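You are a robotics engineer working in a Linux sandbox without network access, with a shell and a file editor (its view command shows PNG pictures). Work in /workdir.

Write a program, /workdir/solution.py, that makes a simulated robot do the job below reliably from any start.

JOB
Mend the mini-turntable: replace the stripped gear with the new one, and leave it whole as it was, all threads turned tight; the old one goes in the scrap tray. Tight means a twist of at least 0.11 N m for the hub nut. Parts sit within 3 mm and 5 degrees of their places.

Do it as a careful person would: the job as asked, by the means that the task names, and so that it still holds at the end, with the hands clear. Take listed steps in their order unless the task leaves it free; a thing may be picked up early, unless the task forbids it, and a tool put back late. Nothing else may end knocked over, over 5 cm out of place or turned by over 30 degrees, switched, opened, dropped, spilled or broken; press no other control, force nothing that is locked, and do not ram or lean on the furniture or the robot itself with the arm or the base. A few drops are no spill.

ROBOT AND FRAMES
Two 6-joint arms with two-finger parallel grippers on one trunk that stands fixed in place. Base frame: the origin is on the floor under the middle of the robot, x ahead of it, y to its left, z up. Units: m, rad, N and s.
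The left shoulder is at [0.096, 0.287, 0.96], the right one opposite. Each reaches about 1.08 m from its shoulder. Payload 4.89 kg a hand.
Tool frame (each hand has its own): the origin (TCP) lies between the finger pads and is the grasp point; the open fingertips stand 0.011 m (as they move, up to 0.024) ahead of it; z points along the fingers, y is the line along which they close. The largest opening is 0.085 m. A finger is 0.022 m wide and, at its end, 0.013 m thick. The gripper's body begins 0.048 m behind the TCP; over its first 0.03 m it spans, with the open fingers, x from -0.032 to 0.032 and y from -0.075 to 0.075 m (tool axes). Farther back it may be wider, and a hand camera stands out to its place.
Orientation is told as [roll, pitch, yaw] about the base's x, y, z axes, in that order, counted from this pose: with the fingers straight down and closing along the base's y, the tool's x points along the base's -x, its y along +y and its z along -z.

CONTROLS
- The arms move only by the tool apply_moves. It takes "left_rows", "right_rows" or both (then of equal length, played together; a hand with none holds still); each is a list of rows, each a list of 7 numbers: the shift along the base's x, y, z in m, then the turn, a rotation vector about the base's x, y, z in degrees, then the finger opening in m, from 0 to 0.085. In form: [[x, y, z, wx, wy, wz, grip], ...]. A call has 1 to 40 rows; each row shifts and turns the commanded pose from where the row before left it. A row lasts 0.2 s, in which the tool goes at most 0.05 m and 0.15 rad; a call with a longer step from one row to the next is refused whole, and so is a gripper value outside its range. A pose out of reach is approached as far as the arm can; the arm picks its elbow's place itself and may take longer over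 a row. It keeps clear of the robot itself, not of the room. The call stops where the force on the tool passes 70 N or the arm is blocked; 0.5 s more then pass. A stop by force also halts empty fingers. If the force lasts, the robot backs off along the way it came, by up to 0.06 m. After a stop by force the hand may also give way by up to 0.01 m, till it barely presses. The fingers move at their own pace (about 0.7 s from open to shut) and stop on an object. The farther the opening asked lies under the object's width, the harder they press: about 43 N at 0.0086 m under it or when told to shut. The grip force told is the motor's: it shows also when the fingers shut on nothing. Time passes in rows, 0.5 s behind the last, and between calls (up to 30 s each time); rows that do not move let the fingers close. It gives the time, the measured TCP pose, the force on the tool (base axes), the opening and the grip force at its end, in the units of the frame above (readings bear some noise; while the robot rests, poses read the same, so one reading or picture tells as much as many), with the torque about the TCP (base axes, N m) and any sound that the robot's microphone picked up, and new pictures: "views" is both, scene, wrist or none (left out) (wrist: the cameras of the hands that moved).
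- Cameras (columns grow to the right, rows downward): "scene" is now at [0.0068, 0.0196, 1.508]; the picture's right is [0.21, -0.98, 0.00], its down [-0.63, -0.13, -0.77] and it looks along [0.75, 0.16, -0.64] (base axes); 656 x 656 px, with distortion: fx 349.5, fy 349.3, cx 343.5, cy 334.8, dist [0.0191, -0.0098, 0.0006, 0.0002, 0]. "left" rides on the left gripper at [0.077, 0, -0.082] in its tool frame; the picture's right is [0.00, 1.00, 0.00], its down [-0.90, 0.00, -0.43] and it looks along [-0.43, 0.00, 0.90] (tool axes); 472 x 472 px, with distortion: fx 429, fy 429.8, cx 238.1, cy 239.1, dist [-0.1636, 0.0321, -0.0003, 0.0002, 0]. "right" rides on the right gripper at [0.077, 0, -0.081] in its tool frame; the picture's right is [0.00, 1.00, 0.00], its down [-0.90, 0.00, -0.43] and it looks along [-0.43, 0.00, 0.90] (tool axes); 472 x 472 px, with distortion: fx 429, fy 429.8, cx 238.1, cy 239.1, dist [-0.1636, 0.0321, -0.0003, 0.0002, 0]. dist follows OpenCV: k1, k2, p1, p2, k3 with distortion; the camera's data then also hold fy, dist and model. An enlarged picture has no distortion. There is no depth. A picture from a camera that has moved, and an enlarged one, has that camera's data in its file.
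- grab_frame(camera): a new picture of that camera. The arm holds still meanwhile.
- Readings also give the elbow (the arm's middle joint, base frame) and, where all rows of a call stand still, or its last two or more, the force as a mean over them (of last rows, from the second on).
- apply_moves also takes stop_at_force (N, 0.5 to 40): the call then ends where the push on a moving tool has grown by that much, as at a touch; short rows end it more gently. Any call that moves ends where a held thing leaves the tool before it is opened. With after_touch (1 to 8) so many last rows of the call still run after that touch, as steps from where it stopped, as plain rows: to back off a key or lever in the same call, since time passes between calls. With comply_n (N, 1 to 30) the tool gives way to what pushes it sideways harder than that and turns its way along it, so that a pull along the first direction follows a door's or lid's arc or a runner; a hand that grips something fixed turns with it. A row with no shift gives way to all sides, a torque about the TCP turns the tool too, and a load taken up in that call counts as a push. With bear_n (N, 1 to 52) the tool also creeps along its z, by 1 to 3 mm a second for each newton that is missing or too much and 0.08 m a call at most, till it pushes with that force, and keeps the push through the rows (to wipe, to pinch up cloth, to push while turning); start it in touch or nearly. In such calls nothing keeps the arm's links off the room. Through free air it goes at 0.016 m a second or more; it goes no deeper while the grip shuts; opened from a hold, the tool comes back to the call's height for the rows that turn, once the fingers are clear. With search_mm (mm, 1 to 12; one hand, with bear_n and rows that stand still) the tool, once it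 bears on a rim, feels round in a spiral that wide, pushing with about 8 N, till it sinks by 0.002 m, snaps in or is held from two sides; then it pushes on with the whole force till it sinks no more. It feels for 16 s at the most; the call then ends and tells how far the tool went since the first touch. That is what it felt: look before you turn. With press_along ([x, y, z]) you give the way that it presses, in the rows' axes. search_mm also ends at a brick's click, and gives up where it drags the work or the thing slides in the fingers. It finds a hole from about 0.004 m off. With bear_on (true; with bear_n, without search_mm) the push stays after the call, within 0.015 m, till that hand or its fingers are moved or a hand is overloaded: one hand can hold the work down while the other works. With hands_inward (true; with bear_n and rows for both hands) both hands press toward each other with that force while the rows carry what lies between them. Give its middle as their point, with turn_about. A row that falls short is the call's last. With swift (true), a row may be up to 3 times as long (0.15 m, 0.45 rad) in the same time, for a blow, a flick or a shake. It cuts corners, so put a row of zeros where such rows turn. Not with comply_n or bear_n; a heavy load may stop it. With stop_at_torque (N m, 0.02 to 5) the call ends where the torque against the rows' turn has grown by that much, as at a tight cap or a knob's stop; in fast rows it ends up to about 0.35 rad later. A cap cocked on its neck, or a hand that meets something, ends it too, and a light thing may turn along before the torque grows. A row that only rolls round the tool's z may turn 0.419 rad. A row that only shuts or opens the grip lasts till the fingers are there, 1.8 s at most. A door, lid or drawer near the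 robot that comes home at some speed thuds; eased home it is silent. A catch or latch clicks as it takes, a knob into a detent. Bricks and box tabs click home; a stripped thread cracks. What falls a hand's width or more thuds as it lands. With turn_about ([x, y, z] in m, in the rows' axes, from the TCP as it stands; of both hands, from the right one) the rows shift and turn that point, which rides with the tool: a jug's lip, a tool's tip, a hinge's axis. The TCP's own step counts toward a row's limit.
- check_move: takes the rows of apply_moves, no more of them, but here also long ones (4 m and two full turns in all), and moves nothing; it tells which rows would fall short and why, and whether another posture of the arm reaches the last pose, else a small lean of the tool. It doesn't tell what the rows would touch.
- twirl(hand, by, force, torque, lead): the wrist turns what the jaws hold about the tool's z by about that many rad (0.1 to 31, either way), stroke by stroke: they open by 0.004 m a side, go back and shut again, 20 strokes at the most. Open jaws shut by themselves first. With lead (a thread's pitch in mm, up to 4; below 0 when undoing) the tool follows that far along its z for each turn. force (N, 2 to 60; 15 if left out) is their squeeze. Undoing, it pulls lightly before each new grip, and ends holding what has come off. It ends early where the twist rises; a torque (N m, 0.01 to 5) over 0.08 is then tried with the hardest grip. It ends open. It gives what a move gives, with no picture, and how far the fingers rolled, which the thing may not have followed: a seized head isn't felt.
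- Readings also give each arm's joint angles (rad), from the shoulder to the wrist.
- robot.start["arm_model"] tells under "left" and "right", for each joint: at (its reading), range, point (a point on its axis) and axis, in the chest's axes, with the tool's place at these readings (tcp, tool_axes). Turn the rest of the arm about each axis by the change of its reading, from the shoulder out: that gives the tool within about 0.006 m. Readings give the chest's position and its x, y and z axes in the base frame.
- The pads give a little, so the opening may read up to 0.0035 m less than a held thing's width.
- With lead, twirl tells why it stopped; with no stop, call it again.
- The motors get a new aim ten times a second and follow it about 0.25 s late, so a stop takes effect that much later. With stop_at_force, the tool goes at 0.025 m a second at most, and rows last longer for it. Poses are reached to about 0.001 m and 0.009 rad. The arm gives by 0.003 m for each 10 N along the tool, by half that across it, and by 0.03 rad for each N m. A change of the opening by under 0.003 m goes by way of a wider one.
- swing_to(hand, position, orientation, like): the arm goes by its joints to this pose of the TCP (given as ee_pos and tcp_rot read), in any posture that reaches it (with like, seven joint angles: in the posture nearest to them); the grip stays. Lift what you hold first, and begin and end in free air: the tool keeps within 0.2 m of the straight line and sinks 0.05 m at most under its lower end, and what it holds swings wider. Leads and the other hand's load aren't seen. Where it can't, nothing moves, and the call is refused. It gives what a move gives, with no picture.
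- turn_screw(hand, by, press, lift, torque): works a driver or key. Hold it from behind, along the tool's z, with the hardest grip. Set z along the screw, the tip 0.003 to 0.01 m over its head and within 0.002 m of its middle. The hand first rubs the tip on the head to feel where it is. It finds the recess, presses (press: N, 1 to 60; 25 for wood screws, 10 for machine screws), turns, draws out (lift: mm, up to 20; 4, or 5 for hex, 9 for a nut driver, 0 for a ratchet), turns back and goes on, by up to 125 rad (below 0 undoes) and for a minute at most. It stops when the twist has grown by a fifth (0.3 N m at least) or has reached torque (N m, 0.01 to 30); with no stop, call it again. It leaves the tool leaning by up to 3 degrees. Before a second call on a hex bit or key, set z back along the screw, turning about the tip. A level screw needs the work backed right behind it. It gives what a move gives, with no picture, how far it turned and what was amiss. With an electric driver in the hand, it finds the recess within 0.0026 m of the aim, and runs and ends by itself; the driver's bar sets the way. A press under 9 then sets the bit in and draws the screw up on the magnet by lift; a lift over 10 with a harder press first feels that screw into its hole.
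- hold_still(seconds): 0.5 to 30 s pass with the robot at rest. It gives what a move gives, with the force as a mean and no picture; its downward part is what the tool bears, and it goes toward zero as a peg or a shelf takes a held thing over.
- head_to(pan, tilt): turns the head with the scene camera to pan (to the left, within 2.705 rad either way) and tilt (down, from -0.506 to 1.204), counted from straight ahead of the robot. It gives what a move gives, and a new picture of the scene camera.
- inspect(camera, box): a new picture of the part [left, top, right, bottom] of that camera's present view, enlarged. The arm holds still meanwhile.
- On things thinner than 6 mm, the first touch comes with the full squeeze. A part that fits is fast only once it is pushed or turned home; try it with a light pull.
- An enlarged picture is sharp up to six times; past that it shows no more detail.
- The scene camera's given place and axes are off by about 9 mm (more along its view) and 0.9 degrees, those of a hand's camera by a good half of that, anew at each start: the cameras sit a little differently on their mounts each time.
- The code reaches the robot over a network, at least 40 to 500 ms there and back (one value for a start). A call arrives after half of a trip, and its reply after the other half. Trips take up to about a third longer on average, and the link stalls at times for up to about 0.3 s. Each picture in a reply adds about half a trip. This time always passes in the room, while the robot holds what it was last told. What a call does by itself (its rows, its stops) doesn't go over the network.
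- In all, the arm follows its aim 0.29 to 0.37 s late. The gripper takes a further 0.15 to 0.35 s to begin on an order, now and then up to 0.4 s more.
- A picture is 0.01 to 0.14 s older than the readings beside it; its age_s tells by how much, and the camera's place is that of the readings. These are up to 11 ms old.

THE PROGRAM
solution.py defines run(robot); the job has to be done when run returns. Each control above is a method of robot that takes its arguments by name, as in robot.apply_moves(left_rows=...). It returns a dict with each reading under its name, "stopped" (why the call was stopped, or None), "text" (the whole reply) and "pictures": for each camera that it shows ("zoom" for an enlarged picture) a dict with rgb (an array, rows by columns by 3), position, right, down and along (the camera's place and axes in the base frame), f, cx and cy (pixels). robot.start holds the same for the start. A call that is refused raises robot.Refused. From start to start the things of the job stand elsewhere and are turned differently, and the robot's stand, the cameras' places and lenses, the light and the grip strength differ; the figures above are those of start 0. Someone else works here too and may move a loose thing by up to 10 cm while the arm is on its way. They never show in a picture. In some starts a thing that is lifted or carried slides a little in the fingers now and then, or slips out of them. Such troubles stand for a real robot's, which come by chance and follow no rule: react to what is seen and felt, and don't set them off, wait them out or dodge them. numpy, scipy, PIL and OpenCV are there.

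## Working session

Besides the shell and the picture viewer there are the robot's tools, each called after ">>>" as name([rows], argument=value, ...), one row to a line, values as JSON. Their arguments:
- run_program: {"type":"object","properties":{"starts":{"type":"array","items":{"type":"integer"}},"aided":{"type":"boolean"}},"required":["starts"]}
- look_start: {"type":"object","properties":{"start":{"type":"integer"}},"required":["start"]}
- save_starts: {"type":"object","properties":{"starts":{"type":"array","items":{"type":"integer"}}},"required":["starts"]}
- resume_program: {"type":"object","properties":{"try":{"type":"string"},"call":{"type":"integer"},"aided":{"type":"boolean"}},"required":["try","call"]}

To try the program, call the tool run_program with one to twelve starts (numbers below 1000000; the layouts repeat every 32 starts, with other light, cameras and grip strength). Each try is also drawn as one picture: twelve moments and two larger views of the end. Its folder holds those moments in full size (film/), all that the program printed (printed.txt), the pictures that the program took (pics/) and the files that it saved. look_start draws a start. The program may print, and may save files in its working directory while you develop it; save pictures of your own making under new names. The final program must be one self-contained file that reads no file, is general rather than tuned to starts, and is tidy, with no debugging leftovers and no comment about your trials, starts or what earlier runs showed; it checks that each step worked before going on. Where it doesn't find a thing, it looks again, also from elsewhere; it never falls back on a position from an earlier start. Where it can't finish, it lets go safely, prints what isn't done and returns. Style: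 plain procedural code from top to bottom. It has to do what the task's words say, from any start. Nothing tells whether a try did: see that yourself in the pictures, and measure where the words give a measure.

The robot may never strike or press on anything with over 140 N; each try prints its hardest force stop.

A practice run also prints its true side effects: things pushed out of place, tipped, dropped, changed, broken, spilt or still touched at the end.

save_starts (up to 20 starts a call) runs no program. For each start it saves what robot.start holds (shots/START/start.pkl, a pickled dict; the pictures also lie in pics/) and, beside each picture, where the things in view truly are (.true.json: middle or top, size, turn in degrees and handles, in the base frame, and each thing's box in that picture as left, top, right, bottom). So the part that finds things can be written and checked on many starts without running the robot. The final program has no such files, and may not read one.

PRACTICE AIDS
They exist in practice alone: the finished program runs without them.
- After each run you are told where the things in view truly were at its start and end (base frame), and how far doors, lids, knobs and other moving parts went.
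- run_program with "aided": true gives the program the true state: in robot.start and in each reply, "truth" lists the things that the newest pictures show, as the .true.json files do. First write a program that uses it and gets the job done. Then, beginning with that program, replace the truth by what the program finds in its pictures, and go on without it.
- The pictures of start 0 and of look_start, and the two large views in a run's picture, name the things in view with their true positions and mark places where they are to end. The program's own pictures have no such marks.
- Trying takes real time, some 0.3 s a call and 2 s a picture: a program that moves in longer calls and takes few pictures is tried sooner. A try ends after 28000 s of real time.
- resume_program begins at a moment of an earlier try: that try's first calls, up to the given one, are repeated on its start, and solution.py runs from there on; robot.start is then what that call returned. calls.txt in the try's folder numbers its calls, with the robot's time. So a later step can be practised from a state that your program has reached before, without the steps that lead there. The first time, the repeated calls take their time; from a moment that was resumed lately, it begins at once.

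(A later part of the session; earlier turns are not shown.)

```bash
cd /workdir && cat src/3_job.py | head -420
```

```text
# ---------------------------------------------------------------------------
# Looking
# ---------------------------------------------------------------------------

SURE, LIKELY = 0.42, 0.33  # qualities of a match from near and from afar
BENCH_HEIGHT = 0.765  # only a first guess: the hand's camera measures the board's level
SPINDLE_TIP = 0.084
PILOT = 0.006  # how much higher the nut rests when it is off its thread
TRAY_FLOOR = 0.004

# Views for the camera's calibration: turn and lean of the hand, distance, and shift to the side.
CALIBRATION_VIEWS = [(0, 0, 0.23, 0), (0, -0.25, 0.22, 0.05), (0, 0.3, 0.22, -0.05), (1.3, 0, 0.21, 0),
                     (2.4, 0.1, 0.21, 0.03), (-1.3, -0.2, 0.22, -0.03), (-1.3, 0.3, 0.22, 0.04)]


def look(job):
    """A view through the camera of the hand at work, without the fingers."""
    hand = job["hand"]
    picture = command(job, "grab_frame", camera=hand)["pictures"][hand]
    view = make_view(picture, job["mounts"].get(hand, np.eye(4)))
    return covered(view, [transform(hand_pose(job), corners) for corners in finger_solids(reading(job, "grip_width"))])


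def solids_round(job, height, *left_out):
    """The solids of the known things that stand higher than this."""
    solids = [transform(pose, corners) for name, pose in job["things"].items() if name not in left_out
              for corners in SHAPES[name]["solids"]]
    return [corners for corners in solids if corners[:, 2].max() > height]


def unhidden(job, view, name, pose):
    """The view without what stands higher than the thing."""
    top = pose[2, 3] + SHAPES[name]["edges"][:, 2].max()
    return covered(view, solids_round(job, top + 0.001, name))


def look_at(job, target, turn=0.0, lean=0.0, distance=0.23, aside=0.0):
    """Aim the hand's camera at a place and look; a far place is seen more from the side."""
    hand = job["hand"]
    place = offset(*target[:3, 3], yaw=bearing(job, hand, target))
    aimed = offset(yaw=turn) @ offset(pitch=lean) @ offset(0.077 - 0.36 * distance, aside, 0.93 * distance - 0.082)
    for slant in np.arange(0, 1.0, 0.1):
        pose = place @ offset(pitch=-slant) @ aimed
        pose[2, 3] = max(pose[2, 3], job["level"] + TRAVEL_HEIGHT)
        if can_reach(job, hand, pose):
            go_to(job, pose)
            return look(job)
    return None


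def calibrate(job, shape, guess, middle):
    """Find how the camera of the hand at work sits, from views of one thing. Gives the thing's pose."""
    set_grip(job, WIDE_OPEN)
    for turn_all in (0, 0.5):
        views, seeds = [], []
        for turn, lean, distance, aside in CALIBRATION_VIEWS:
            view = look_at(job, raised(guess, middle), turn - turn_all, lean, distance, aside)
            if view is None:
                continue
            seed, score = match_wide(view, shape, guess, 0.03 if seeds else 0.12, rise=0.012)
            if score > SURE:
                seed = seed @ offset(yaw=wrapped(yaw_of(seed) - yaw_of(guess), shape["period"] or 7)
                                     + yaw_of(guess) - yaw_of(seed))
                guess = guess if seeds else seed
                views.append(view)
                seeds.append(seed)
        if len(views) >= 5:
            pose, mount, miss = fit(views, shape, guess, [0.03, 0.03, 0.03, 0, 0, 0.1 * bool(shape["period"])],
                                    (3, 4, 3, 2, 2), [0.007] * 3 + [0.015] * 3, seeds)
            if miss < 0.7:
                job["mounts"][job["hand"]] = mount
                return pose
    raise RuntimeError(f"the {job['hand']} hand's camera could not be calibrated")


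def find_board(job):
    """The rough pose of the turntable's frame, from the scene camera."""
    pan, tilt = job["readings"]["head pan, tilt"]
    for attempt, aside in enumerate((0, 0, 0.5, -0.5, 1.0, -1.0)):
        if attempt == 1:
            use_hand(job, "right")
            park(job)
        picture = command(job, "head_to", pan=pan + aside, tilt=tilt)["pictures"]["scene"]
        view = make_view(picture, np.eye(4))
        pose, _ = match_wide(view, SHAPES["turntable"], offset(0.7, 0.6 * np.sin(pan + aside), BENCH_HEIGHT), 0.6)
        turned = [match_near(view, SHAPES["board"], pose @ offset(yaw=quarter * np.pi / 2), 0.006, 0.1)
                  for quarter in range(4)]
        pose, score = max(turned, key=lambda pair: pair[1])
        if score > 0.55:
            return pose
    raise RuntimeError("the turntable was not found")


def survey(job):
    """Find the turntable, choose the main hand, calibrate its camera and find the gear and the tray."""
    rough = find_board(job)
    job["level"] = rough[2, 3]
    job["main"], helper = sorted(HANDS, key=lambda hand: apart(arm_root(job, hand), rough))
    job["hand"] = helper
    use_hand(job, job["main"])
    axis = calibrate(job, SHAPES["top"], rough, 0.06)
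    job["level"] = axis[2, 3]
    things = job["things"]
    things.update({name: raised(axis, SEATS[name]) for name in ("nut", "platter")})
    for turn in (0, 0.8, -0.8):
        view = look_at(job, raised(axis, 0.02), turn, distance=0.3)
        frame, score = match_near(unhidden(job, view, "frame", axis), SHAPES["frame"], axis) if view else (axis, 0)
        if score > SURE:
            break
    else:
        raise RuntimeError("the turntable's frame was not found")
    things["frame"] = frame
    things["base"] = offset(*axis[:3, 3], yaw=yaw_of(frame))
    things.update({name: raised(things["base"], SEATS[name]) for name in STACK})
    search(job, ["new gear", "tray"], frame @ offset(x=0.2))


def on_spindle(job, pose):
    return apart(pose, job["things"]["base"]) < 0.006


def match_on_spindle(job, view, name, yaw):
    """A part's pose on the spindle, seated or not, and the match's quality."""
    base, shape = job["things"]["base"], SHAPES[name]
    seat = offset(*base[:3, 3], yaw=yaw) @ offset(z=SEATS[name])
    view = unhidden(job, view, name, raised(seat, 0.008))
    poses = grid(raised(seat, 0.008), x=(0.001, 0.001), y=(0.001, 0.001), z=(0.008, 0.001),
                 yaw=(shape["period"] / 2, np.radians(2.5)))
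    pose = fit([view], shape, ranked(view, shape["edges"], poses, 1.2)[0],
               [0.001, 0.001, 0.001, 0, 0, 0.1 * bool(shape["period"])], (3, 2, 2))[0]
    if pose[2, 3] < seat[2, 3] + 0.003:
        return match_near(view, shape, raised(pose, seat[2, 3] - pose[2, 3]), 0.002, 0.05)
    return pose, quality(view, shape, pose)


def match_on_bench(job, view, name, near):
    """A loose thing's pose on the board or on the table round it, and the match's quality."""
    frame = job["things"]["frame"]
    known = job["things"].get(name, frame)
    centre = offset(*near[:2, 3], job["level"], yaw=yaw_of(known))

    def on_board(poses):
        local = transform(np.linalg.inv(frame), poses[:, :3, 3])
        return (gaps(local, [solid(BOARD_OUTLINE, 0, 0)]) < 0.005) & (abs(local[:, :2]).max(axis=1) > 0.09)

    return match_wide(view, SHAPES[name], centre, 0.26, allowed=on_board)


def search(job, names, near):
    """Look for things round a place, and then all over the board."""
    use_hand(job, job["main"])
    set_grip(job, WIDE_OPEN)
    frame = job["things"]["frame"]
    places = [(offset(*near[:2, 3], job["level"]), 0, 0.34)]
    places += [(frame @ offset(x, -0.02), 0, 0.34) for x in (0.22, 0, -0.22)]
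    places += [(frame @ offset(x, y), turn, 0.27) for y, turn in ((-0.09, 0.9), (0.05, -0.9))
               for x in (-0.25, -0.09, 0.09, 0.25)]
    missing = list(names)
    for place, turn, distance in places:
        view = look_at(job, place, turn, distance=distance)
        for name in list(missing) if view else []:
            pose, score = match_on_bench(job, view, name, place)
            if score < LIKELY and name in SEATS and apart(place, frame) < 0.12:
                pose, score = match_on_spindle(job, view, name, yaw_of(job["homes"].get(name, frame)))
            if score >= LIKELY:
                job["things"][name] = pose
                missing.remove(name)
        if not missing:
            return
    raise RuntimeError("not found: " + ", ".join(missing))


def confirm(job, name):
    """Look where a part should lie and bring its pose up to date. Gives whether it is there."""
    expected = job["things"][name]
    view = look(job)
    if on_spindle(job, expected):
        pose, score = match_on_spindle(job, view, name, yaw_of(expected))
    else:
        pose, score = match_near(unhidden(job, view, name, expected), SHAPES[name], expected, 0.006, np.pi / 6)
    if score < SURE:
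        pose, score = match_on_bench(job, view, name, expected)
    if score < SURE:
        del job["things"][name]
        job["lost at"] = expected
        raise RuntimeError("it is not where it was expected")
    period = SHAPES[name]["period"]
    if period:
        turned = yaw_of(pose) - yaw_of(expected)
        pose = pose @ offset(yaw=wrapped(turned, period) - turned)
    job["things"][name] = pose
    return np.linalg.norm(step_between(expected, pose) * [1, 1, 1, 0, 0, 0.03]) < 0.008


def check_hold(job, view):
    """Measure how the held part sits in the fingers. Gives whether it sits as it was taken."""
    shape, tool, hold = SHAPES[job["held"]], hand_pose(job), job["hold"]
    pose, score = match_near(view, shape, tool @ hold, 0.002, 0)
    pads = tool @ offset(z=-0.015)
    slides = grid(pads, x=(0.014, 0.0008), z=(0.01, 0.001), pitch=(0.5, 0.05)) @ np.linalg.inv(pads) @ tool @ hold
    slid = ranked(view, open_edges(view, shape, tool @ hold), slides, 1.5)[0]
    slid = fit([view], shape, slid, [0.002, 0.002, 0.002, 0.05, 0.05, 0], (3, 2, 2))[0]
    if quality(view, shape, slid) > max(score + 0.15, LIKELY):
        job["hold"] = np.linalg.inv(tool) @ slid
        return False
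    if score < LIKELY:
        return False
    job["hold"] = np.linalg.inv(tool) @ pose
    return apart(pose, tool @ hold) < 0.0015


def check_axis(job, view):
    """Measure the spindle's place anew, since the base has some play in its frame."""
    things, name = job["things"], job["held"]
    guide = "platter" if "platter" in things and on_spindle(job, things["platter"]) else "base"
    held = [transform(hand_pose(job) @ job["hold"], corners) for corners in SHAPES[name]["solids"]] if name else []
    view = covered(unhidden(job, view, guide, things[guide]), held)
    pose, score = match_near(view, SHAPES[guide], things[guide], 0.003)
    if score > 0.55 and name != "platter":
        things["base"][:2, 3] = pose[:2, 3]


# ---------------------------------------------------------------------------
# Choosing grips and places
# ---------------------------------------------------------------------------

STACK = ("nut", "platter", "ring", "bridge", "old gear")
ALL_ROUND = np.radians(sorted(range(-150, 181, 30), key=abs))
LEANS = (0, 0.2, -0.2, 0.4, 0.6, 0.75, 0.9, 1.05)

# width: between the pads. opening: to come down with. height: of the TCP over the part's foot.
# headings: of the hand on the part. fits: the turns at which the part fits its seat.
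# spot: where on the board the part is best laid down.
GEAR_GRIP = dict(width=0.020, opening=0.040, height=0.036, headings=np.radians(range(30, 360, 60)),
                 fits=np.radians([0, 60, -60, 120, -120, 180]), spot=(0, -0.13))
GRIPS = {
    "nut": dict(width=0.024, opening=0.040, height=0.026, headings=ALL_ROUND, fits=ALL_ROUND, spot=(-0.135, -0.05)),
    "platter": dict(width=0.040, opening=0.060, height=0.030, headings=ALL_ROUND, fits=GEAR_GRIP["fits"],
                    spot=(-0.25, -0.08)),
    "ring": dict(width=0.054, opening=0.068, height=0.021, headings=ALL_ROUND, fits=ALL_ROUND, spot=(-0.145, 0.05)),
    "bridge": dict(width=0.054, opening=0.068, height=0.021, headings=(0, np.pi), fits=(0, np.pi),
                   spot=(-0.265, 0.065)),
    "old gear": GEAR_GRIP,
    "new gear": GEAR_GRIP,
}


def gaps(points, solids):
    """How far each point is from the nearest of some upright solids."""
    nearest = np.full(len(points), np.inf)
    for corners in solids:
        outline = cv2.convexHull(np.float32(corners[:, :2]))[:, 0]
        sides = np.roll(outline, -1, axis=0) - outline
        outward = sides[:, ::-1] * [1, -1] / (np.linalg.norm(sides, axis=1, keepdims=True) + 1e-9)
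        beside = (points[:, :2] @ outward.T - (outline * outward).sum(axis=1)).max(axis=1)
        nearest = np.minimum(nearest, np.maximum(beside, points[:, 2] - corners[:, 2].max()))
    return nearest


def hand_points(opening):
    """Points all through the hand, in its own frame."""
    points = []
    for corners in finger_solids(opening) + HAND_BODY:
        spans = [np.linspace(low, high, int((high - low) / 0.012) + 2) for low, high in zip(corners.min(0), corners.max(0))]
        points.append(np.stack(np.meshgrid(*spans), axis=-1).reshape(-1, 3))
    return np.vstack(points)


def room_at(job, name, part, tool):
    """The room that the open hand has at a pose, when the part lies at its own."""
    points = transform(tool, hand_points(GRIPS[name]["opening"]))
    if points[:, 2].min() < part[2, 3] - 0.001:
        return 0.0
    inside_tray = ["tray"] if "tray" in job["things"] and apart(part, job["things"]["tray"]) < 0.03 else []
    return gaps(points, solids_round(job, part[2, 3] + 0.002, name, *inside_tray)).min()


def can_work_at(job, hand, tool):
    return can_reach(job, hand, tool, raised(tool, 0.03), hover_over(job, tool))


def free_spots(job, name):
    """Poses on the board with room for a part, the best first."""
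    frame, shape = job["things"]["frame"], SHAPES[name]
    spots = grid(offset(*GRIPS[name]["spot"]), x=(0.5, 0.02), y=(0.3, 0.02))
    spots = spots[np.argsort(np.linalg.norm(spots[:, :2, 3] - GRIPS[name]["spot"], axis=1))]
    corners = shape["solids"][0] * [1, 1, 0]
    footprint = np.vstack([corners * share for share in (0, 0.35, 0.7, 1)])
    others = solids_round(job, job["level"], name) + job["blocked"]
    found = []
    for spot in spots:
        points = transform(spot, footprint)
        if gaps(points - [0, 0, 1], [solid(BOARD_OUTLINE, 0, 0)]).max() < -0.008:
            if gaps(transform(frame, points), others).min() > 0.018:
                found.append(frame @ spot)
        if len(found) == 12:
            break
    return found


def goals_for(job, name, destination):
    """The poses at which a part may end on the spindle, in the tray or on the board, the best first."""
    things = job["things"]
    if destination == "spindle":
        seat = offset(*things["base"][:3, 3], yaw=yaw_of(job["homes"][name]))
        return [seat @ offset(z=SEATS[name] + PILOT * (name == "nut"), yaw=turn) for turn in GRIPS[name]["fits"]]
    if destination == "tray":
        return [things["tray"] @ offset(z=TRAY_FLOOR, yaw=turn) for turn in ALL_ROUND]
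    turns = GRIPS[name]["fits"] if name == "bridge" else ALL_ROUND
    return [spot @ offset(yaw=turn) for spot in free_spots(job, name) for turn in turns]


def choose_goal(job, hand, name, hold, goals):
    """The first of the goals to which the hand can bring a part that it holds so, or None."""
    for goal in goals:
        tool = goal @ np.linalg.inv(hold)
        if can_work_at(job, hand, tool) and room_at(job, name, goal, tool) > 0.003:
            return goal
    return None


def choose_grip(job, name, destination):
    """The hand, and its pose in the part's frame, that brings a part to a destination, or None.

    Work on the spindle is done upright with the main hand. Far places are reached by
    leaning the hand about the line of its pads, so that the part stays level.
    """
    part, grip = job["things"][name], GRIPS[name]
    upright = destination == "spindle" or on_spindle(job, part)
    options = []
    for lean in LEANS[:1] if upright else LEANS:
        corner = 0.012 * np.cos(lean) + 0.011 * abs(np.sin(lean))
        for heading in grip["headings"]:
            pose = offset(z=grip["height"] - 0.024 + corner, yaw=heading) @ offset(pitch=lean) @ offset(z=0.012)
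            room = room_at(job, name, part, part @ pose)
            for hand in [job["main"]] if upright else HANDS:
                twist = abs(wrapped(yaw_of(part @ pose) - bearing(job, hand, part)))
                cost = 3 * abs(lean) + 0.2 * twist + 1.5 * (hand != job["main"]) + 60 * max(0, 0.012 - room)
                if room > 0.003:
                    options.append((cost, hand, pose))
    goals = goals_for(job, name, destination)
    for _, hand, pose in sorted(options, key=lambda option: option[0]):
        if can_work_at(job, hand, part @ pose) and choose_goal(job, hand, name, np.linalg.inv(pose), goals) is not None:
            return hand, pose
    return None


# ---------------------------------------------------------------------------
# Taking and laying down
# ---------------------------------------------------------------------------

TOUCH = 4.0  # N


def come_down_on(job, name, grip):
    """Bring the open fingers round a part. Gives False if the look from above shows it elsewhere."""
    job["grip"] = GRIPS[name]["opening"]
    go_to(job, hover_over(job, job["things"][name] @ grip))
    if not confirm(job, name):
        return False
    tool = job["things"][name] @ grip
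    go_to(job, raised(tool, 0.03), within=0.0007)
    if feel_to(job, tool[2, 3], TOUCH, 0.005) > 0.002:
        raise RuntimeError("the fingers met something on their way down")
    return True


def shut_on(job, name, grip):
    """Shut the fingers on a part and note how it sits in them."""
    set_grip(job, 0)
    if not holding(job, name):
        raise RuntimeError("the fingers did not get hold of it")
    part = job["things"].pop(name)
    if on_spindle(job, part):
        job["homes"].setdefault(name, part)
    job["held"], job["hold"] = name, np.linalg.inv(grip)
    job["hold"][[0, 2], 3] = (np.linalg.inv(hand_pose(job)) @ part)[[0, 2], 3]


def lift(job):
    """Lift the hand, clear of the spindle if it is there, and on to where it can travel."""
    tool = hand_pose(job)
    part = tool @ job["hold"] if job["held"] else tool
    rise = 0.03
    if job["held"] and on_spindle(job, part):
        rise = max(0.01, job["level"] + SPINDLE_TIP + 0.006 - part[2, 3])
    if feel_to(job, tool[2, 3] + rise, 12, 0.005) < -0.003:
        raise RuntimeError("the hand is held down")
    tool = hand_pose(job)
    go_to(job, tool @ offset(z=max(0, job["level"] + TRAVEL_HEIGHT - tool[2, 3]) / tool[2, 2]))


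def release(job):
    """Open the fingers and note the part where the hand has put it."""
    name, part = job["held"], hand_pose(job) @ job["hold"]
    height = part[2, 3] if on_spindle(job, part) else job["level"] + TRAY_FLOOR * in_tray(job, part)
    job["things"][name] = offset(*part[:2, 3], height, yaw=yaw_of(part))
    job["held"] = None
    set_grip(job, GRIPS[name]["opening"])


def in_tray(job, pose):
    return "tray" in job["things"] and apart(pose, job["things"]["tray"]) < 0.03


def feeling_moves(name, short):
    """Shifts and turns to try, for a part that stands so far over its seat."""
    shifts = [(radius * np.cos(angle), radius * np.sin(angle), 0) for radius, count in ((0.0007, 6), (0.0014, 10))
              for angle in np.arange(count) * 2 * np.pi / count]
    turns = {"new gear": (3, -3, 6, -6), "bridge": (1.2, -1.2, 2.4, -2.4),
             "platter": [sign * turn for turn in range(3, 31, 3) for sign in (1, -1)]}.get(name, ())
    on_teeth = short < (0.013 if name == "bridge" else 0.0095)
    return [(0, 0, np.radians(turn)) for turn in turns if on_teeth] + shifts


def seat_part(job, goal):
    """Slide the held part down the spindle; where it sticks, feel round for the way in."""
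    name, grip = job["held"], np.linalg.inv(job["hold"])
```

```bash
cd /workdir && cat src/3_job.py | tail -n +421; cat src/9_dev.py; cat build.sh
```

```text
    height = (goal @ grip)[2, 3]
    go_to(job, raised(goal @ grip, job["level"] + SPINDLE_TIP + 0.004 - goal[2, 3]), within=0.0004)
    short = feel_to(job, height - 0.002, TOUCH) - 0.002
    while short > 0.002:
        stuck, centre = short, goal
        for x, y, turn in feeling_moves(name, stuck):
            goal = centre @ offset(x, y, yaw=turn)
            play(job, steps_to(job, raised(goal @ grip, stuck + 0.0015), 0.002))
            short = feel_to(job, height - 0.002, TOUCH) - 0.002
            if short < stuck - 0.002:
                break
        else:
            raise RuntimeError(f"it sticks {1000 * short:.0f} mm over its seat")


def lay(job, destination):
    """Bring the held part to the spindle, the tray or the board, let go and look at it."""
    hand, name = job["hand"], job["held"]
    for _ in range(3):
        goal = choose_goal(job, hand, name, job["hold"], goals_for(job, name, destination))
        if goal is None:
            raise RuntimeError(f"it cannot be brought to the {destination}")
        go_to(job, hover_over(job, goal @ np.linalg.inv(job["hold"])))
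        view = look(job)
        if not check_hold(job, view) and destination == "spindle":
            raise RuntimeError("it has slid in the fingers")
        if destination == "spindle":
            check_axis(job, view)
        if destination != "tray" or check_tray(job, view):
            break
    else:
        raise RuntimeError("the tray does not stay in its place")
    if destination != "board":
        goal[:2, 3] = job["things"]["base" if destination == "spindle" else "tray"][:2, 3]
    tool = goal @ np.linalg.inv(job["hold"])
    if destination == "spindle":
        seat_part(job, goal)
    else:
        go_to(job, raised(tool, 0.035))
        feel_to(job, tool[2, 3] + 0.006, TOUCH, 0.005)
        if feel_to(job, tool[2, 3] - 0.0015, TOUCH) > 0.006:
            job["blocked"].append(transform(goal, SHAPES[name]["solids"][0]))
            raise RuntimeError("something is in its way")
    release(job)
    tool = hand_pose(job)
    go_to(job, raised(tool, 0.03))
    go_to(job, hover_over(job, tool))
    confirm(job, name)


def check_tray(job, view):
    """Measure the tray's place, past the held gear. Gives whether it is still where it was."""
    expected = job["things"]["tray"]
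    view = covered(view, [transform(hand_pose(job) @ job["hold"], corners) for corners in SHAPES[job["held"]]["solids"]])
    pose, score = match_near(view, SHAPES["tray"], expected, 0.012, 0.15)
    if score < SURE:
        pose, score = match_on_bench(job, view, "tray", expected)
    if score < SURE:
        job["lost at"] = job["things"].pop("tray")
        raise RuntimeError("the tray is not where it was")
    job["things"]["tray"] = pose
    return apart(pose, expected) < 0.015


def let_go(job):
    """After a mishap: lay a held part on the board, open the fingers and lift the hand."""
    try:
        if job["held"]:
            lift(job)
            lay(job, "board")
    except RuntimeError:
        if job["held"]:
            feel_to(job, job["level"] + 0.015, TOUCH)
            release(job)
    set_grip(job, max(0.04, min(WIDE_OPEN, reading(job, "grip_width") + 0.012)))
    lift(job)


def lies_at(job, name, destination):
    part = job["things"][name]
    if destination == "spindle":
        return on_spindle(job, part) and part[2, 3] < job["level"] + SEATS[name] + PILOT * (name == "nut") + 0.0025
    if destination == "tray":
        return in_tray(job, part)
    return apart(part, job["things"]["base"]) > 0.09


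def carry(job, name, destination):
    """Bring a part to the spindle, the tray or the board, by way of the board if it is too far for one grip."""
    for _ in range(12):
        try:
            stop = destination
            if not job["held"]:
                missing = [thing for thing in (name, "tray") if thing not in job["things"]]
                if missing:
                    search(job, missing, job["lost at"])
                if lies_at(job, name, destination):
                    return
                choice = choose_grip(job, name, stop)
                if choice is None:
                    stop = "board"
                    choice = choose_grip(job, name, stop)
                if choice is None:
                    raise RuntimeError("no hand can get at it")
                hand, grip = choice
                use_hand(job, hand)
                if hand not in job["mounts"]:
                    job["things"][name] = calibrate(job, SHAPES[name], job["things"][name], 0.015)
                if not come_down_on(job, name, grip):
                    continue
                shut_on(job, name, grip)
            lift(job)
            lay(job, stop)
        except RuntimeError as trouble:
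            print(f"{name}: {trouble}; trying again")
            let_go(job)
    raise RuntimeError(f"the {name} could not be brought to the {destination}")


# ---------------------------------------------------------------------------
# The hub nut
# ---------------------------------------------------------------------------

PITCH = 1.0  # mm
TIGHT = 0.16  # N m, safely over the 0.11 asked for


def turn_nut(job, by, rise, **options):
    """Twirl the nut, which stands so far over its seat. Gives why that stopped and the angle turned."""
    pose = offset(*job["things"]["nut"][:2, 3], job["level"] + SEATS["nut"] + rise + GRIPS["nut"]["height"],
                  yaw=bearing(job, job["hand"], job["things"]["nut"]))
    go_to(job, pose, within=0.0007)
    reply = command(job, "twirl", hand=job["hand"], by=by, force=30, lead=float(np.sign(by)) * PITCH, **options)
    job["grip"] = GRIPS["nut"]["opening"]
    return str(reply["stopped"]), abs(reply["fingers rolled"])


def reach_nut(job):
    """Bring the main hand's open fingers round the nut on the spindle. Gives their pose on it."""
    use_hand(job, job["main"])
    for _ in range(3):
        choice = choose_grip(job, "nut", "board")
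        if choice and come_down_on(job, "nut", choice[1]):
            return choice[1]
    raise RuntimeError("the hand cannot get at the hub nut")


def undo_nut(job):
    """Undo the hub nut until it comes off its thread; it is then held."""
    reach_nut(job)
    turned = 0.0
    for _ in range(7):
        rise = min(PILOT, turned * PITCH / 1000 / (2 * np.pi))
        why, angle = turn_nut(job, -14, rise)
        turned += angle
        if "come off" in why:
            job["things"]["nut"] = hand_pose(job) @ offset(z=-GRIPS["nut"]["height"])
            shut_on(job, "nut", offset(z=GRIPS["nut"]["height"]))
            job["thread"] = turned
            return
    raise RuntimeError("the hub nut does not come off")


def tighten_nut(job):
    """Screw the hub nut down until its twist rises, and see that it sits on the platter."""
    reach_nut(job)
    turned = 0.0
    for _ in range(7):
        rise = max(0.0, PILOT - turned * PITCH / 1000 / (2 * np.pi))
        why, angle = turn_nut(job, 14, rise, torque=TIGHT)
        turned += angle
        if "torque asked for" in why:
            break
    else:
        raise RuntimeError("the hub nut does not get tight")
    tool = hand_pose(job)
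    go_to(job, raised(tool, 0.03))
    go_to(job, hover_over(job, tool))
    confirm(job, "nut")
    if job["things"]["nut"][2, 3] > job["level"] + SEATS["nut"] + 0.002:
        raise RuntimeError("the hub nut got tight before it was down on the platter")


# ---------------------------------------------------------------------------
# The job
# ---------------------------------------------------------------------------


def new_job(robot):
    chest = offset(*robot.start["chest position"])
    chest[:3, :3] = np.array(robot.start["chest axes"]).T
    return {"robot": robot, "readings": dict(robot.start), "arms": robot.start["arm_model"], "chest": chest,
            "hand": "left", "grip": WIDE_OPEN, "held": None, "hold": None, "level": BENCH_HEIGHT,
            "mounts": {}, "things": {}, "homes": {}, "blocked": []}


def mend(job):
    survey(job)
    undo_nut(job)
    for name in ("nut", "platter", "ring", "bridge"):
        carry(job, name, "board")
    carry(job, "old gear", "tray")
    job["homes"]["new gear"] = job["homes"]["old gear"]
    for name in ("new gear", "bridge", "ring", "platter", "nut"):
        carry(job, name, "spindle")
    tighten_nut(job)


def run(robot):
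    job = new_job(robot)
    try:
        mend(job)
        print("Done.")
    except RuntimeError as trouble:
        print("Not done:", trouble)
        let_go(job)
    park(job)


# ======== development logging ========
import pickle, time, traceback
_N = [0]; _TRUTH = {}
_NAMES = {"nut": "hub nut", "platter": "mini-turntable platter", "ring": "slip ring", "bridge": "gear bridge",
          "old gear": "stripped gear", "new gear": "gear", "tray": "scrap tray", "base": "mini-turntable base"}
def _f(p): return '(%.1f %.1f %.1f) yaw %.1f tilt %.1f' % (*(p[:3, 3] * 1000), np.degrees(yaw_of(p)), np.degrees(tilt_of(p)))
def _t(name):
    t = _TRUTH.get(_NAMES.get(name))
    return '' if not t else ' TRUE %s foot %s yaw %s tilt %s' % ((t.get('centre') or t.get('top'))[:2], t.get('foot_top_z', [0])[0], t.get('yaw'), t.get('tilt'))
def _log(job, *a): print('[%d %.0fs]' % (_N[0], job['readings']['clock']), *a)
_command = command
def command(job, control, **k):
    r = _command(job, control, **k); _N[0] += 1
    for t in r.get('truth') or []: _TRUTH[t['name']] = t
    sounds = [l for l in r['text'].split('\n') if 'sound' in l or 'heard' in l]
    if r.get('stopped') or sounds or control == 'twirl':
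        _log(job, '   ', control, _f(hand_pose(job)), 'w %.1f' % (1000 * reading(job, 'grip_width')), r.get('fingers rolled', ''), r.get('stopped'), sounds or '')
    return r
def _wrap(name, before=None, after=None):
    fn = globals()[name]
    def w(*a, **k):
        if before: before(*a, **k)
        r = fn(*a, **k)
        if after: after(r, *a, **k)
        return r
    globals()[name] = w
_Q = []
def _save(job, tag):
    pickle.dump({k: v for k, v in job.items() if k not in ('robot', 'readings')}, open('state_%03d_%s.pkl' % (_N[0], tag.replace(' ', '_')), 'wb'))
_wrap('quality', after=lambda r, *a: _Q.append(round(float(r), 2)))
def _q():
    q = _Q[-5:]; _Q.clear(); return 'q%s' % q
_wrap('find_board', after=lambda r, job: _log(job, 'board', _f(r), _q()))
_wrap('calibrate', after=lambda r, job, *a: _log(job, 'calibrated', job['hand'], _f(r), np.round(step_between(np.eye(4), job['mounts'][job['hand']]) * 1000, 1), _q(), _t('nut')))
_wrap('search', after=lambda r, job, names, near: [_log(job, 'search', n, _f(job['things'][n]), _q(), _t(n)) for n in names])
_wrap('confirm', after=lambda r, job, n: _log(job, '  confirm', n, r, _f(job['things'][n]), _q(), _t(n)))
_wrap('check_hold', before=lambda job, v: _log(job, '  hold was', _f(job['hold'])), after=lambda r, job, v: _log(job, '  hold', r, _f(job['hold']), _q(), '=>', _f(hand_pose(job) @ job['hold']), _t(job['held'])))
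_wrap('check_axis', after=lambda r, job, v: _log(job, '  axis', _f(job['things']['base']), _q(), _t('base')))
_wrap('check_tray', after=lambda r, job, v: _log(job, '  tray', r, _f(job['things']['tray']), _q(), _t('tray')))
_wrap('shut_on', after=lambda r, job, n, g: _log(job, '  shut', job['hand'], _f(hand_pose(job)), 'w %.1f' % (1000 * reading(job, 'grip_width')), reading(job, 'finger_force')))
_wrap('release', before=lambda job: _log(job, '  release', _f(hand_pose(job) @ job['hold']), reading(job, 'wrist_force')))
_wrap('carry', before=lambda job, n, d: (_log(job, 'CARRY', n, d), _save(job, n + '_' + d)))
_wrap('undo_nut', before=lambda job: (_log(job, 'UNDO'), _save(job, 'undo')))
_wrap('tighten_nut', before=lambda job: (_log(job, 'TIGHTEN'), _save(job, 'tighten')))
_run = run
def run(robot):
    t = time.time()
    try: _run(robot)
    except Exception: print(traceback.format_exc())
    print('real %.0f s, cpu %.0f s, calls %d' % (time.time() - t, time.process_time(), _N[0]))
#!/bin/bash
cd /workdir
if [ "$1" = final ]; then cat src/1_see.py src/2_arm.py src/3_job.py > solution.py
else cat src/1_see.py src/2_arm.py src/3_job.py src/9_dev.py $1 > solution.py; fi
python3 -m py_compile solution.py && wc -l solution.py
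```

```bash
cd /workdir && cat src/1_see.py
```

```text
"""Replace the stripped gear of the mini-turntable.

The turntable is a stack on one spindle: gear, bridge, slip ring, platter and
hub nut. The program takes the stack apart onto the repair board, lays the old
gear in the scrap tray and builds the stack up again with the new gear.

Things are found by laying the edges of their known shapes over the pictures.
A pose is a 4 x 4 matrix in the base frame; a thing's origin is the middle of
its foot.
"""
import cv2
import numpy as np
from scipy.spatial.transform import Rotation

# ---------------------------------------------------------------------------
# Poses
# ---------------------------------------------------------------------------


def steps_to_poses(steps):
    """Poses from rows of a shift and a rotation vector."""
    steps = np.array(steps, float, ndmin=2)
    poses = np.tile(np.eye(4), (len(steps), 1, 1))
    poses[:, :3, :3] = Rotation.from_rotvec(steps[:, 3:]).as_matrix()
    poses[:, :3, 3] = steps[:, :3]
    return poses


def offset(x=0.0, y=0.0, z=0.0, roll=0.0, pitch=0.0, yaw=0.0):
    """One pose from a shift and a rotation vector."""
    return steps_to_poses([x, y, z, roll, pitch, yaw])[0]


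def step_between(start, end):
    """Shift and rotation vector from one pose to another, in base axes."""
    turn = Rotation.from_matrix(end[:3, :3] @ start[:3, :3].T)
    return np.r_[end[:3, 3] - start[:3, 3], turn.as_rotvec()]


def transform(poses, points):
    return points @ np.swapaxes(poses[..., :3, :3], -1, -2) + poses[..., None, :3, 3]


def yaw_of(pose):
    return np.arctan2(pose[1, 0] - pose[0, 1], pose[0, 0] + pose[1, 1])


def tilt_of(pose):
    return np.arccos(min(1.0, abs(pose[2, 2])))


def wrapped(angle, period=2 * np.pi):
    return (angle + period / 2) % period - period / 2


def apart(one, other):
    """Level distance between two poses."""
    return np.linalg.norm(one[:2, 3] - other[:2, 3])


# ---------------------------------------------------------------------------
# Shapes, given in mm
# ---------------------------------------------------------------------------

FAR, ANY, NEAR = -1, 0, 1  # the side of a thing on which an edge shows


def circle(radius, x=0, y=0, corners=None):
    corners = corners or max(16, int(8 * np.sqrt(radius)))
    angles = (np.arange(corners) + 0.5) * 2 * np.pi / corners
    reach = radius / np.cos(np.pi / corners)
    return np.c_[x + reach * np.cos(angles), y + reach * np.sin(angles)]


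def rectangle(half_x, half_y, x=0, y=0):
    return np.array([[1, 1], [-1, 1], [-1, -1], [1, -1]]) * [half_x, half_y] + [x, y]


def edge(outline, height, side=ANY, spacing=6, closed=True):
    """Rows of a point, the tangent there and the side, along an outline."""
    rows = []
    for start, end in list(zip(outline, np.roll(outline, -1, axis=0)))[:None if closed else -1]:
        length = np.linalg.norm(end - start)
        count = max(1, int(length / spacing))
        for share in (np.arange(count) + 0.5) / count:
            point = start + share * (end - start)
            rows.append([*point / 1000, height / 1000, *(end - start) / length, 0, side])
    return np.array(rows)


def solid(outline, foot, top):
    """The corners of a convex prism: those of its foot, then those of its top."""
    return np.array([[*point, height] for height in (foot, top) for point in outline]) / 1000


def patch(outline, height):
    """Points at which a thing's colour is read."""
    return np.array([[*point, height] for point in outline]) / 1000


def gear_shape(colour):
    hexagon = circle(10, corners=6)
    tooth = np.array([22 - 1.3j, 25.5, 22 + 1.3j])
    teeth = [tooth * np.exp(1j * np.radians(angle)) for angle in range(0, 360, 15)]
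    return dict(
        edges=np.vstack([edge(circle(4.2), 32), edge(hexagon, 32, spacing=2),
                         edge(hexagon, 8, NEAR, spacing=3), edge(circle(21), 8)]
                        + [edge(np.c_[t.real, t.imag], 7.3, closed=False) for t in teeth]),
        solids=[solid(circle(25.5), 0, 7), solid(hexagon, 8, 32)],
        patch=patch(circle(16, corners=8), 8), colour=colour, period=np.pi / 3)


BRIDGE_OUTLINE = np.array([[58, 13.5], [34, 27], [-34, 27], [-58, 13.5],
                           [-58, -13.5], [-34, -27], [34, -27], [58, -13.5]])

# colour: ranges of hue (degrees), saturation and value.
# period: the turn after which the shape looks the same, 0 if it is round.
SHAPES = {
    "old gear": gear_shape([(25, 75), (0.1, 0.6), (0.15, 1)]),
    "new gear": gear_shape([(9, 36), (0.6, 1), (0.15, 1)]),
    "bridge": dict(
        edges=np.vstack([edge(BRIDGE_OUTLINE, 6, FAR, 4), edge(BRIDGE_OUTLINE, 0, NEAR, 4),
                         edge(circle(12.6), 6, NEAR)]),
        solids=[solid(BRIDGE_OUTLINE, 0, 6)],
        patch=patch(np.vstack([rectangle(22, 18), rectangle(38, 12)]), 6),
        colour=[(-180, 180), (0, 0.5), (0, 0.45)], period=np.pi),
    "ring": dict(
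        edges=np.vstack([edge(circle(27), 8, FAR), edge(circle(27), 0, NEAR), edge(circle(12.4), 8)]),
        solids=[solid(circle(27), 0, 8)],
        patch=patch(circle(20, corners=8), 8), colour=[(95, 170), (0.3, 1), (0.05, 1)], period=0),
    "platter": dict(
        edges=np.vstack([edge(circle(74.7), 5.2, FAR), edge(circle(75), 5, NEAR),
                         edge(circle(20), 5.8, NEAR), edge(circle(4.2), 21.6)]),
        solids=[solid(circle(75), 0, 5), solid(circle(20), 5, 21.5)],
        patch=patch(circle(55, corners=8), 5), colour=[(-180, 180), (0, 0.25), (0.3, 1)], period=0),
    "nut": dict(
        edges=np.vstack([edge(circle(11.8, corners=40), 13.5, FAR), edge(circle(11.8, corners=12), 2, NEAR),
                         edge(circle(3.3, corners=20), 14)]),
        solids=[solid(circle(12), 0, 14)],
        patch=patch(circle(7.5, corners=8), 14), colour=[(25, 65), (0.25, 1), (0.05, 1)], period=0),
    "tray": dict(
        edges=np.vstack([edge(rectangle(49, 44.5), 21.5, FAR), edge(rectangle(49, 44.5), 1, NEAR)]),
        solids=[solid(rectangle(50, 45), 0, 22)],
        patch=patch(circle(35, corners=8), 10), colour=[(-15, 10), (0.5, 1), (0.12, 1)], period=np.pi),
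    "base": dict(
        edges=np.vstack([edge(circle(71.9), 5.8, NEAR), edge(circle(67), 18.8, FAR)]),
        solids=[solid(circle(67), 6, 19), solid(circle(4), 25, 84),
                solid(circle(5, x=48), 19, 47), solid(circle(5, x=-48), 19, 47)],
        patch=patch(circle(58, corners=8), 19), colour=[(-180, 180), (0, 0.25), (0.3, 1)], period=0),
    "frame": dict(
        edges=np.vstack([edge(rectangle(84.3, 84.3), 7.8, FAR), edge(rectangle(83.9, 83.9), 5.8, NEAR)]),
        solids=[solid(rectangle(84, 84), 0, 8)],
        patch=patch(np.vstack([rectangle(80, 80), rectangle(80, 60)]), 8),
        colour=[(5, 60), (0.15, 0.9), (0.05, 1)], period=np.pi / 2),
}

# The frame's x runs along the board, its y toward the board's back edge.
BOARD_OUTLINE = rectangle(340, 150, y=-20)

# The foot of each part of the stack over the board, in m, from the top down.
SEATS = {"nut": 0.072, "platter": 0.0498, "ring": 0.042, "bridge": 0.036, "old gear": 0.025, "new gear": 0.025}


def seated_edges(name):
    return SHAPES[name]["edges"] + [0, 0, SEATS[name], 0, 0, 0, 0]


# The whole turntable from afar, its round top from near, and the board under it.
SHAPES["turntable"] = dict(
    SHAPES["platter"], edges=np.vstack([edge(circle(75), 53), edge(rectangle(84, 84), 4, spacing=12)]),
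    solids=[solid(circle(75), 50, 55)], patch=patch(circle(55, corners=8), 55), period=np.pi / 2)
SHAPES["top"] = dict(
    SHAPES["nut"], edges=np.vstack([seated_edges("platter")[:-51], seated_edges("nut")]),
    solids=[solid(circle(12), 72, 86)], patch=patch(circle(7.5, corners=8), 86))
SHAPES["board"] = dict(
    SHAPES["turntable"], edges=np.vstack([SHAPES["turntable"]["edges"], edge(BOARD_OUTLINE, 0, spacing=15)]),
    period=2 * np.pi)


def finger_solids(opening):
    """The fingers and their links in the hand's frame: x is the heading, z points up the arm."""
    half = 500 * opening
    tips = [solid(rectangle(11, 6.5, y=side * (half + 6.5)), half * half / 160 - 24, 25) for side in (-1, 1)]
    return tips + [solid(rectangle(15, 18, y=side * (half + 19)), 16, 48) for side in (-1, 1)]


HAND_BODY = [solid(rectangle(34, 75), 48, 80), solid(circle(45, corners=8), 80, 150),
             solid(rectangle(22, 25, x=-77), 65, 110)]


# ---------------------------------------------------------------------------
# Pictures
# ---------------------------------------------------------------------------


def make_view(picture, mount):
    """A picture made ready for matching; mount corrects the camera's given pose."""
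    frame = np.eye(4)
    axes = np.column_stack([picture["right"], picture["down"], picture["along"]])
    frame[:3, :3] = Rotation.from_matrix(axes).as_matrix()
    frame[:3, 3] = picture["position"]
    smooth = cv2.GaussianBlur(np.float32(picture["rgb"]), (0, 0), 0.7)
    return dict(
        frame=frame @ mount, smooth=smooth, hsv=cv2.cvtColor(smooth / 255, cv2.COLOR_RGB2HSV),
        focal=np.array([picture["f"], picture.get("fy", picture["f"])]),
        centre=np.array([picture["cx"], picture["cy"]]), dist=picture.get("dist", np.zeros(5)),
        clear=np.pad(np.ones(np.array(smooth.shape[:2]) - 6, np.float32), 3))


def project(view, points):
    """Pixels of points in the base frame."""
    local = (points - view["frame"][:3, 3]) @ view["frame"][:3, :3]
    depth = np.maximum(local[..., 2], 0.005)
    x, y = local[..., 0] / depth, local[..., 1] / depth
    k1, k2, p1, p2, k3 = view["dist"]
    square = np.minimum(x * x + y * y, 2.5)
    gain = 1 + square * (k1 + square * (k2 + square * k3))
    return view["centre"] + view["focal"] * np.stack([
        x * gain + 2 * p1 * x * y + p2 * (square + 2 * x * x),
        y * gain + 2 * p2 * x * y + p1 * (square + 2 * y * y)], axis=-1)


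def sample(image, pixels):
    """The image's values at a table of pixels; zero outside it."""
    if pixels.size == 0:
        return np.zeros(pixels.shape[:2] + image.shape[2:])
    return cv2.remap(image, np.float32(np.clip(pixels, -9, 9999)), None, cv2.INTER_LINEAR)


def covered(view, solids):
    """The view with the parts of it that these solids hide struck out."""
    clear = view["clear"].copy()
    for corners in solids:
        hull = cv2.convexHull(np.int32(np.round(np.clip(project(view, corners), -9999, 9999))))
        cv2.fillConvexPoly(clear, hull, 0)
        cv2.polylines(clear, [hull], True, 0, 3)
    return dict(view, clear=clear)


def trace(view, edges, poses):
    """Pixels and directions of the edges at each pose, and whether they show."""
    points = transform(poses, edges[:, :3])
    turns = np.swapaxes(poses[:, :3, :3], 1, 2)
    pixels = project(view, points)
    along = project(view, points + 0.0005 * edges[:, 3:6] @ turns) - pixels
    along /= np.linalg.norm(along, axis=-1, keepdims=True) + 1e-9
    to_camera = view["frame"][:3, 3] - points
    outward = np.cross(edges[:, 3:6], [0, 0, 1]) @ turns
    facing = (outward * to_camera).sum(axis=-1)
    return pixels, along, (facing * edges[:, 6] >= 0) & (sample(view["clear"], pixels) > 0.9)


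def open_edges(view, shape, pose):
    """The edges of a shape that its own higher solids do not hide."""
    edges = shape["edges"]
    pixels = project(view, transform(pose, edges[:, :3]))[None]
    keep = np.ones(len(edges), bool)
    for corners in shape["solids"]:
        hidden = sample(covered(view, [transform(pose, corners)])["clear"], pixels)[0] < 0.9
        lower = edges[:, 2] < corners[:, 2].max() - 0.002
        own_foot = (edges[:, 6] == NEAR) & (edges[:, 2] >= corners[:, 2].min() - 0.0001)
        keep &= ~(hidden & lower & ~own_foot)
    return edges[keep]


def edge_field(view, blur):
    """How strongly, and in which direction, an edge runs near each pixel."""
    image = np.log(view["smooth"] + 25)
    across, down = cv2.Sobel(image, -1, 1, 0) / 8, cv2.Sobel(image, -1, 0, 1) / 8
    tensor = np.dstack([(down * down - across * across).sum(axis=2), (-2 * across * down).sum(axis=2),
                        (down * down + across * across).sum(axis=2)])
    tensor = cv2.GaussianBlur(tensor, (0, 0), blur)
    return tensor[..., :2] / (tensor[..., 2:] + 0.002 / blur)


def likeness(view, field, edges, poses):
    """From 0 to 1: how well the edges lie on those of the picture at each pose."""
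    pixels, along, shows = trace(view, edges, poses)
    found = sample(field, pixels)
    agree = (found[..., 0] * (along[..., 0] ** 2 - along[..., 1] ** 2)
             + found[..., 1] * 2 * along[..., 0] * along[..., 1])
    return (agree * shows).sum(axis=1) / np.maximum(shows.sum(axis=1), 0.3 * len(edges))


def colour_share(view, shape, poses):
    """The share of the shape's patch that has the shape's colour at each pose."""
    hsv = view["hsv"].copy()
    hsv[..., 0] = wrapped(hsv[..., 0], 360)
    low, high = np.array(shape["colour"], float).T
    mask = np.float32(cv2.inRange(hsv, low, high) > 0) * view["clear"]
    shares = []
    for first in range(0, len(poses), 20000):
        pixels = project(view, transform(poses[first:first + 20000], shape["patch"]))
        shares.append(sample(mask, pixels).sum(axis=1) / np.maximum(sample(view["clear"], pixels).sum(axis=1), 3))
    return np.concatenate(shares)


def ranked(view, edges, poses, blur):
    """The poses in the order of their likeness, the best first."""
    field = edge_field(view, blur)
    scores = [likeness(view, field, edges, poses[first:first + 2000]) for first in range(0, len(poses), 2000)]
    return poses[np.argsort(-np.concatenate(scores))]


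def grid(pose, **axes):
    """Poses round a pose; each named axis is given as (span to either side, step)."""
    ranges = []
    for name in ("x", "y", "z", "roll", "pitch", "yaw"):
        span, step = axes.get(name, (0, 1))
        ranges.append(step * np.arange(-round(span / step), round(span / step) + 1))
    return pose @ steps_to_poses(np.stack(np.meshgrid(*ranges), axis=-1).reshape(-1, 6))


def nearest_edges(view, edges, pose, width):
    """For the edges that show: their points, the picture's edge beside each, and its normal."""
    pixels, along, shows = (values[0] for values in trace(view, edges, pose[None]))
    normals = along[:, ::-1] * [1, -1]
    shifts = np.arange(-width - 1, width + 1.01, 0.5)
    lines = pixels[:, None] + shifts[:, None] * normals[:, None]
    profile = np.mean([sample(view["smooth"], lines + k * along[:, None]) for k in (-1, 0, 1)], axis=0)
    slope = np.linalg.norm(profile[:, 2:] - profile[:, :-2], axis=2)
    before, middle, after, shifts = slope[:, :-2], slope[:, 1:-1], slope[:, 2:], shifts[2:-2]
    weight = middle * (middle >= before) * (middle >= after) * np.exp(-(shifts / width) ** 2)
    weight *= sample(view["clear"], lines[:, 2:-2]) > 0.9
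    best = np.arange(len(edges)), weight.argmax(axis=1)
    bend = np.minimum(before[best] - 2 * middle[best] + after[best], -1e-6)
    shift = shifts[best[1]] + 0.25 * (before[best] - after[best]) / bend
    good = shows & (weight[best] > 3)
    return edges[good, :3], (pixels + shift[:, None] * normals)[good], normals[good]


def fit(views, shape, pose, slack, widths, mount_slack=(0,) * 6, seeds=None):
    """Fit a shape's pose, and with mount_slack the camera's mount, to the views.

    A slack is the likely error along x, y, z and round them; 0 keeps that value.
    Edges are sought within each width in turn (pixels), at first round the seeds,
    which are poses as each view alone shows them.
    Gives the pose, the mount's correction and the median miss in pixels.
    """
    slack = np.r_[slack, mount_slack].astype(float)
    free = np.flatnonzero(slack)
    change = np.zeros(12)
    seeds = seeds or [pose] * len(views)
    edges = [open_edges(view, shape, seed) for view, seed in zip(views, seeds)]

    def applied(values):
        move, mount = steps_to_poses(values.reshape(2, 6))
        return pose @ move, [dict(view, frame=view["frame"] @ mount) for view in views]

    def misses(values):
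        moved, turned = applied(values)
        return np.concatenate([((project(view, transform(moved, points)) - pixels) * normals).sum(axis=1)
                               for view, (points, pixels, normals) in zip(turned, matches)])

    for width in widths:
        matches = [nearest_edges(*triple, width) for triple in zip(applied(change)[1], edges, seeds)]
        if sum(len(points) for points, _, _ in matches) < 8:
            return pose, np.eye(4), np.inf
        for _ in range(5):
            miss = misses(change)
            slopes = np.column_stack([(misses(change + 1e-6 * np.eye(12)[k]) - miss) / 1e-6 for k in free])
            weighted = slopes.T / (1 + (miss / max(0.4, 1.5 * np.median(abs(miss)))) ** 2)
            change[free] -= np.linalg.solve(weighted @ slopes + np.diag(slack[free] ** -2),
                                            weighted @ miss + change[free] / slack[free] ** 2)
        seeds = [applied(change)[0]] * len(views)
    return seeds[0], offset(*change[6:]), np.median(abs(misses(change)))


def pixel_size(view, pose):
    return np.linalg.norm(pose[:3, 3] - view["frame"][:3, 3]) / view["focal"][0]


def radius_of(shape):
    return np.linalg.norm(shape["edges"][:, :2], axis=1).max()


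def quality(view, shape, pose):
    """The likeness at this pose, or 0 where the colour is not the shape's."""
    edges = open_edges(view, shape, pose)
    if len(edges) < 12 or colour_share(view, shape, pose[None])[0] < 0.5:
        return 0.0
    return likeness(view, edge_field(view, 0.8), edges, pose[None])[0]


def match_near(view, shape, guess, span=0.004, turn=0.15, rise=0.0):
    """The pose near a guess at which the shape fits best, and its quality.

    It may shift by span and turn by turn in its own plane, and leave that plane by rise.
    """
    edges = open_edges(view, shape, guess)
    if len(edges) < 12:
        return guess, 0.0
    pixel = pixel_size(view, guess)
    swell = rise * radius_of(shape) / (pixel * pixel * view["focal"][0])
    step = (2 + swell / 2) * pixel
    turn = min(turn, shape["period"] / 2)
    poses = grid(guess, x=(span, step), y=(span, step), yaw=(turn, np.radians(2.5)))
    pose = fit([view], shape, ranked(view, edges, poses, 1.2 + swell / 2)[0],
               [0.005, 0.005, rise, 0, 0, turn], (round(3 + 1.5 * swell), round(2 + swell / 2), 2))[0]
    return pose, quality(view, shape, pose)


def match_wide(view, shape, centre, span, rise=0.0, allowed=None):
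    """The best level pose of the shape in a wide square, and its quality."""
    pixel = pixel_size(view, centre)
    step = max(radius_of(shape) / 16, 0.002, 2.5 * pixel)
    places = grid(centre, x=(span, step), y=(span, step))
    places = places[colour_share(view, shape, places) > 0.2]
    if allowed and len(places):
        places = places[allowed(places)]
    turns = grid(np.eye(4), yaw=(shape["period"] / 2, np.radians(10)))
    poses = (places[:, None] @ turns).reshape(-1, 4, 4)
    if len(poses):
        poses = poses[colour_share(view, shape, poses) >= 0.5]
    if len(poses):
        poses = ranked(view, shape["edges"][::2], poses, 0.6 * step / pixel)
    best = centre, 0.0
    for _ in range(4):
        if len(poses):
            best = max(best, match_near(view, shape, poses[0], step, np.pi / 6, rise), key=lambda pair: pair[1])
            poses = poses[np.linalg.norm(poses[:, :2, 3] - poses[0, :2, 3], axis=1) > 0.02]
    return best
```

```bash
cd /workdir && ls runs/015* && d=$(ls -d runs/015*) && tail -30 $d/printed.txt; tail -22 $d/calls.txt | cut -c1-260
```

```text
calls.txt
film
film.png
pics
printed.txt
solution.py
state_022_undo.pkl
state_033_nut_board.pkl
state_044_platter_board.pkl
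state_061_ring_board.pkl
state_077_bridge_board.pkl
state_093_old_gear_tray.pkl
state_127_new_gear_spindle.pkl
    ~~~~~^^^^^^^^^^^^^^^^^^^^^^
  File "solution.py", line 1244, in w
    r = fn(*a, **k)
  File "solution.py", line 1118, in carry
    let_go(job)
    ~~~~~~^^^^^
  File "solution.py", line 1078, in let_go
    lift(job)
    ~~~~^^^^^
  File "solution.py", line 972, in lift
    raise RuntimeError("the hand is held down")
RuntimeError: the hand is held down

During handling of the above exception, another exception occurred:

Traceback (most recent call last):
  File "solution.py", line 1269, in run
    try: _run(robot)
         ~~~~^^^^^^^
  File "solution.py", line 1218, in run
    let_go(job)
    ~~~~~~^^^^^
  File "solution.py", line 1078, in let_go
    lift(job)
    ~~~~^^^^^
  File "solution.py", line 972, in lift
    raise RuntimeError("the hand is held down")
RuntimeError: the hand is held down

real 405 s, cpu 30 s, calls 134
113 373.6 s apply_moves
114 374.7 s apply_moves
115 376.9 s apply_moves
116 378.2 s apply_moves
117 380.3 s apply_moves
118 381.7 s apply_moves
119 386.9 s apply_moves
120 387.0 s grab_frame
121 389.4 s apply_moves
122 391.3 s apply_moves
123 393.0 s apply_moves
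124 394.6 s apply_moves
125 395.7 s apply_moves
126 397.0 s apply_moves
127 397.1 s grab_frame
128 399.3 s apply_moves
129 400.2 s apply_moves
130 401.2 s apply_moves
131 402.5 s apply_moves
132 404.2 s apply_moves
133 405.6 s apply_moves
134 407.3 s apply_moves
```

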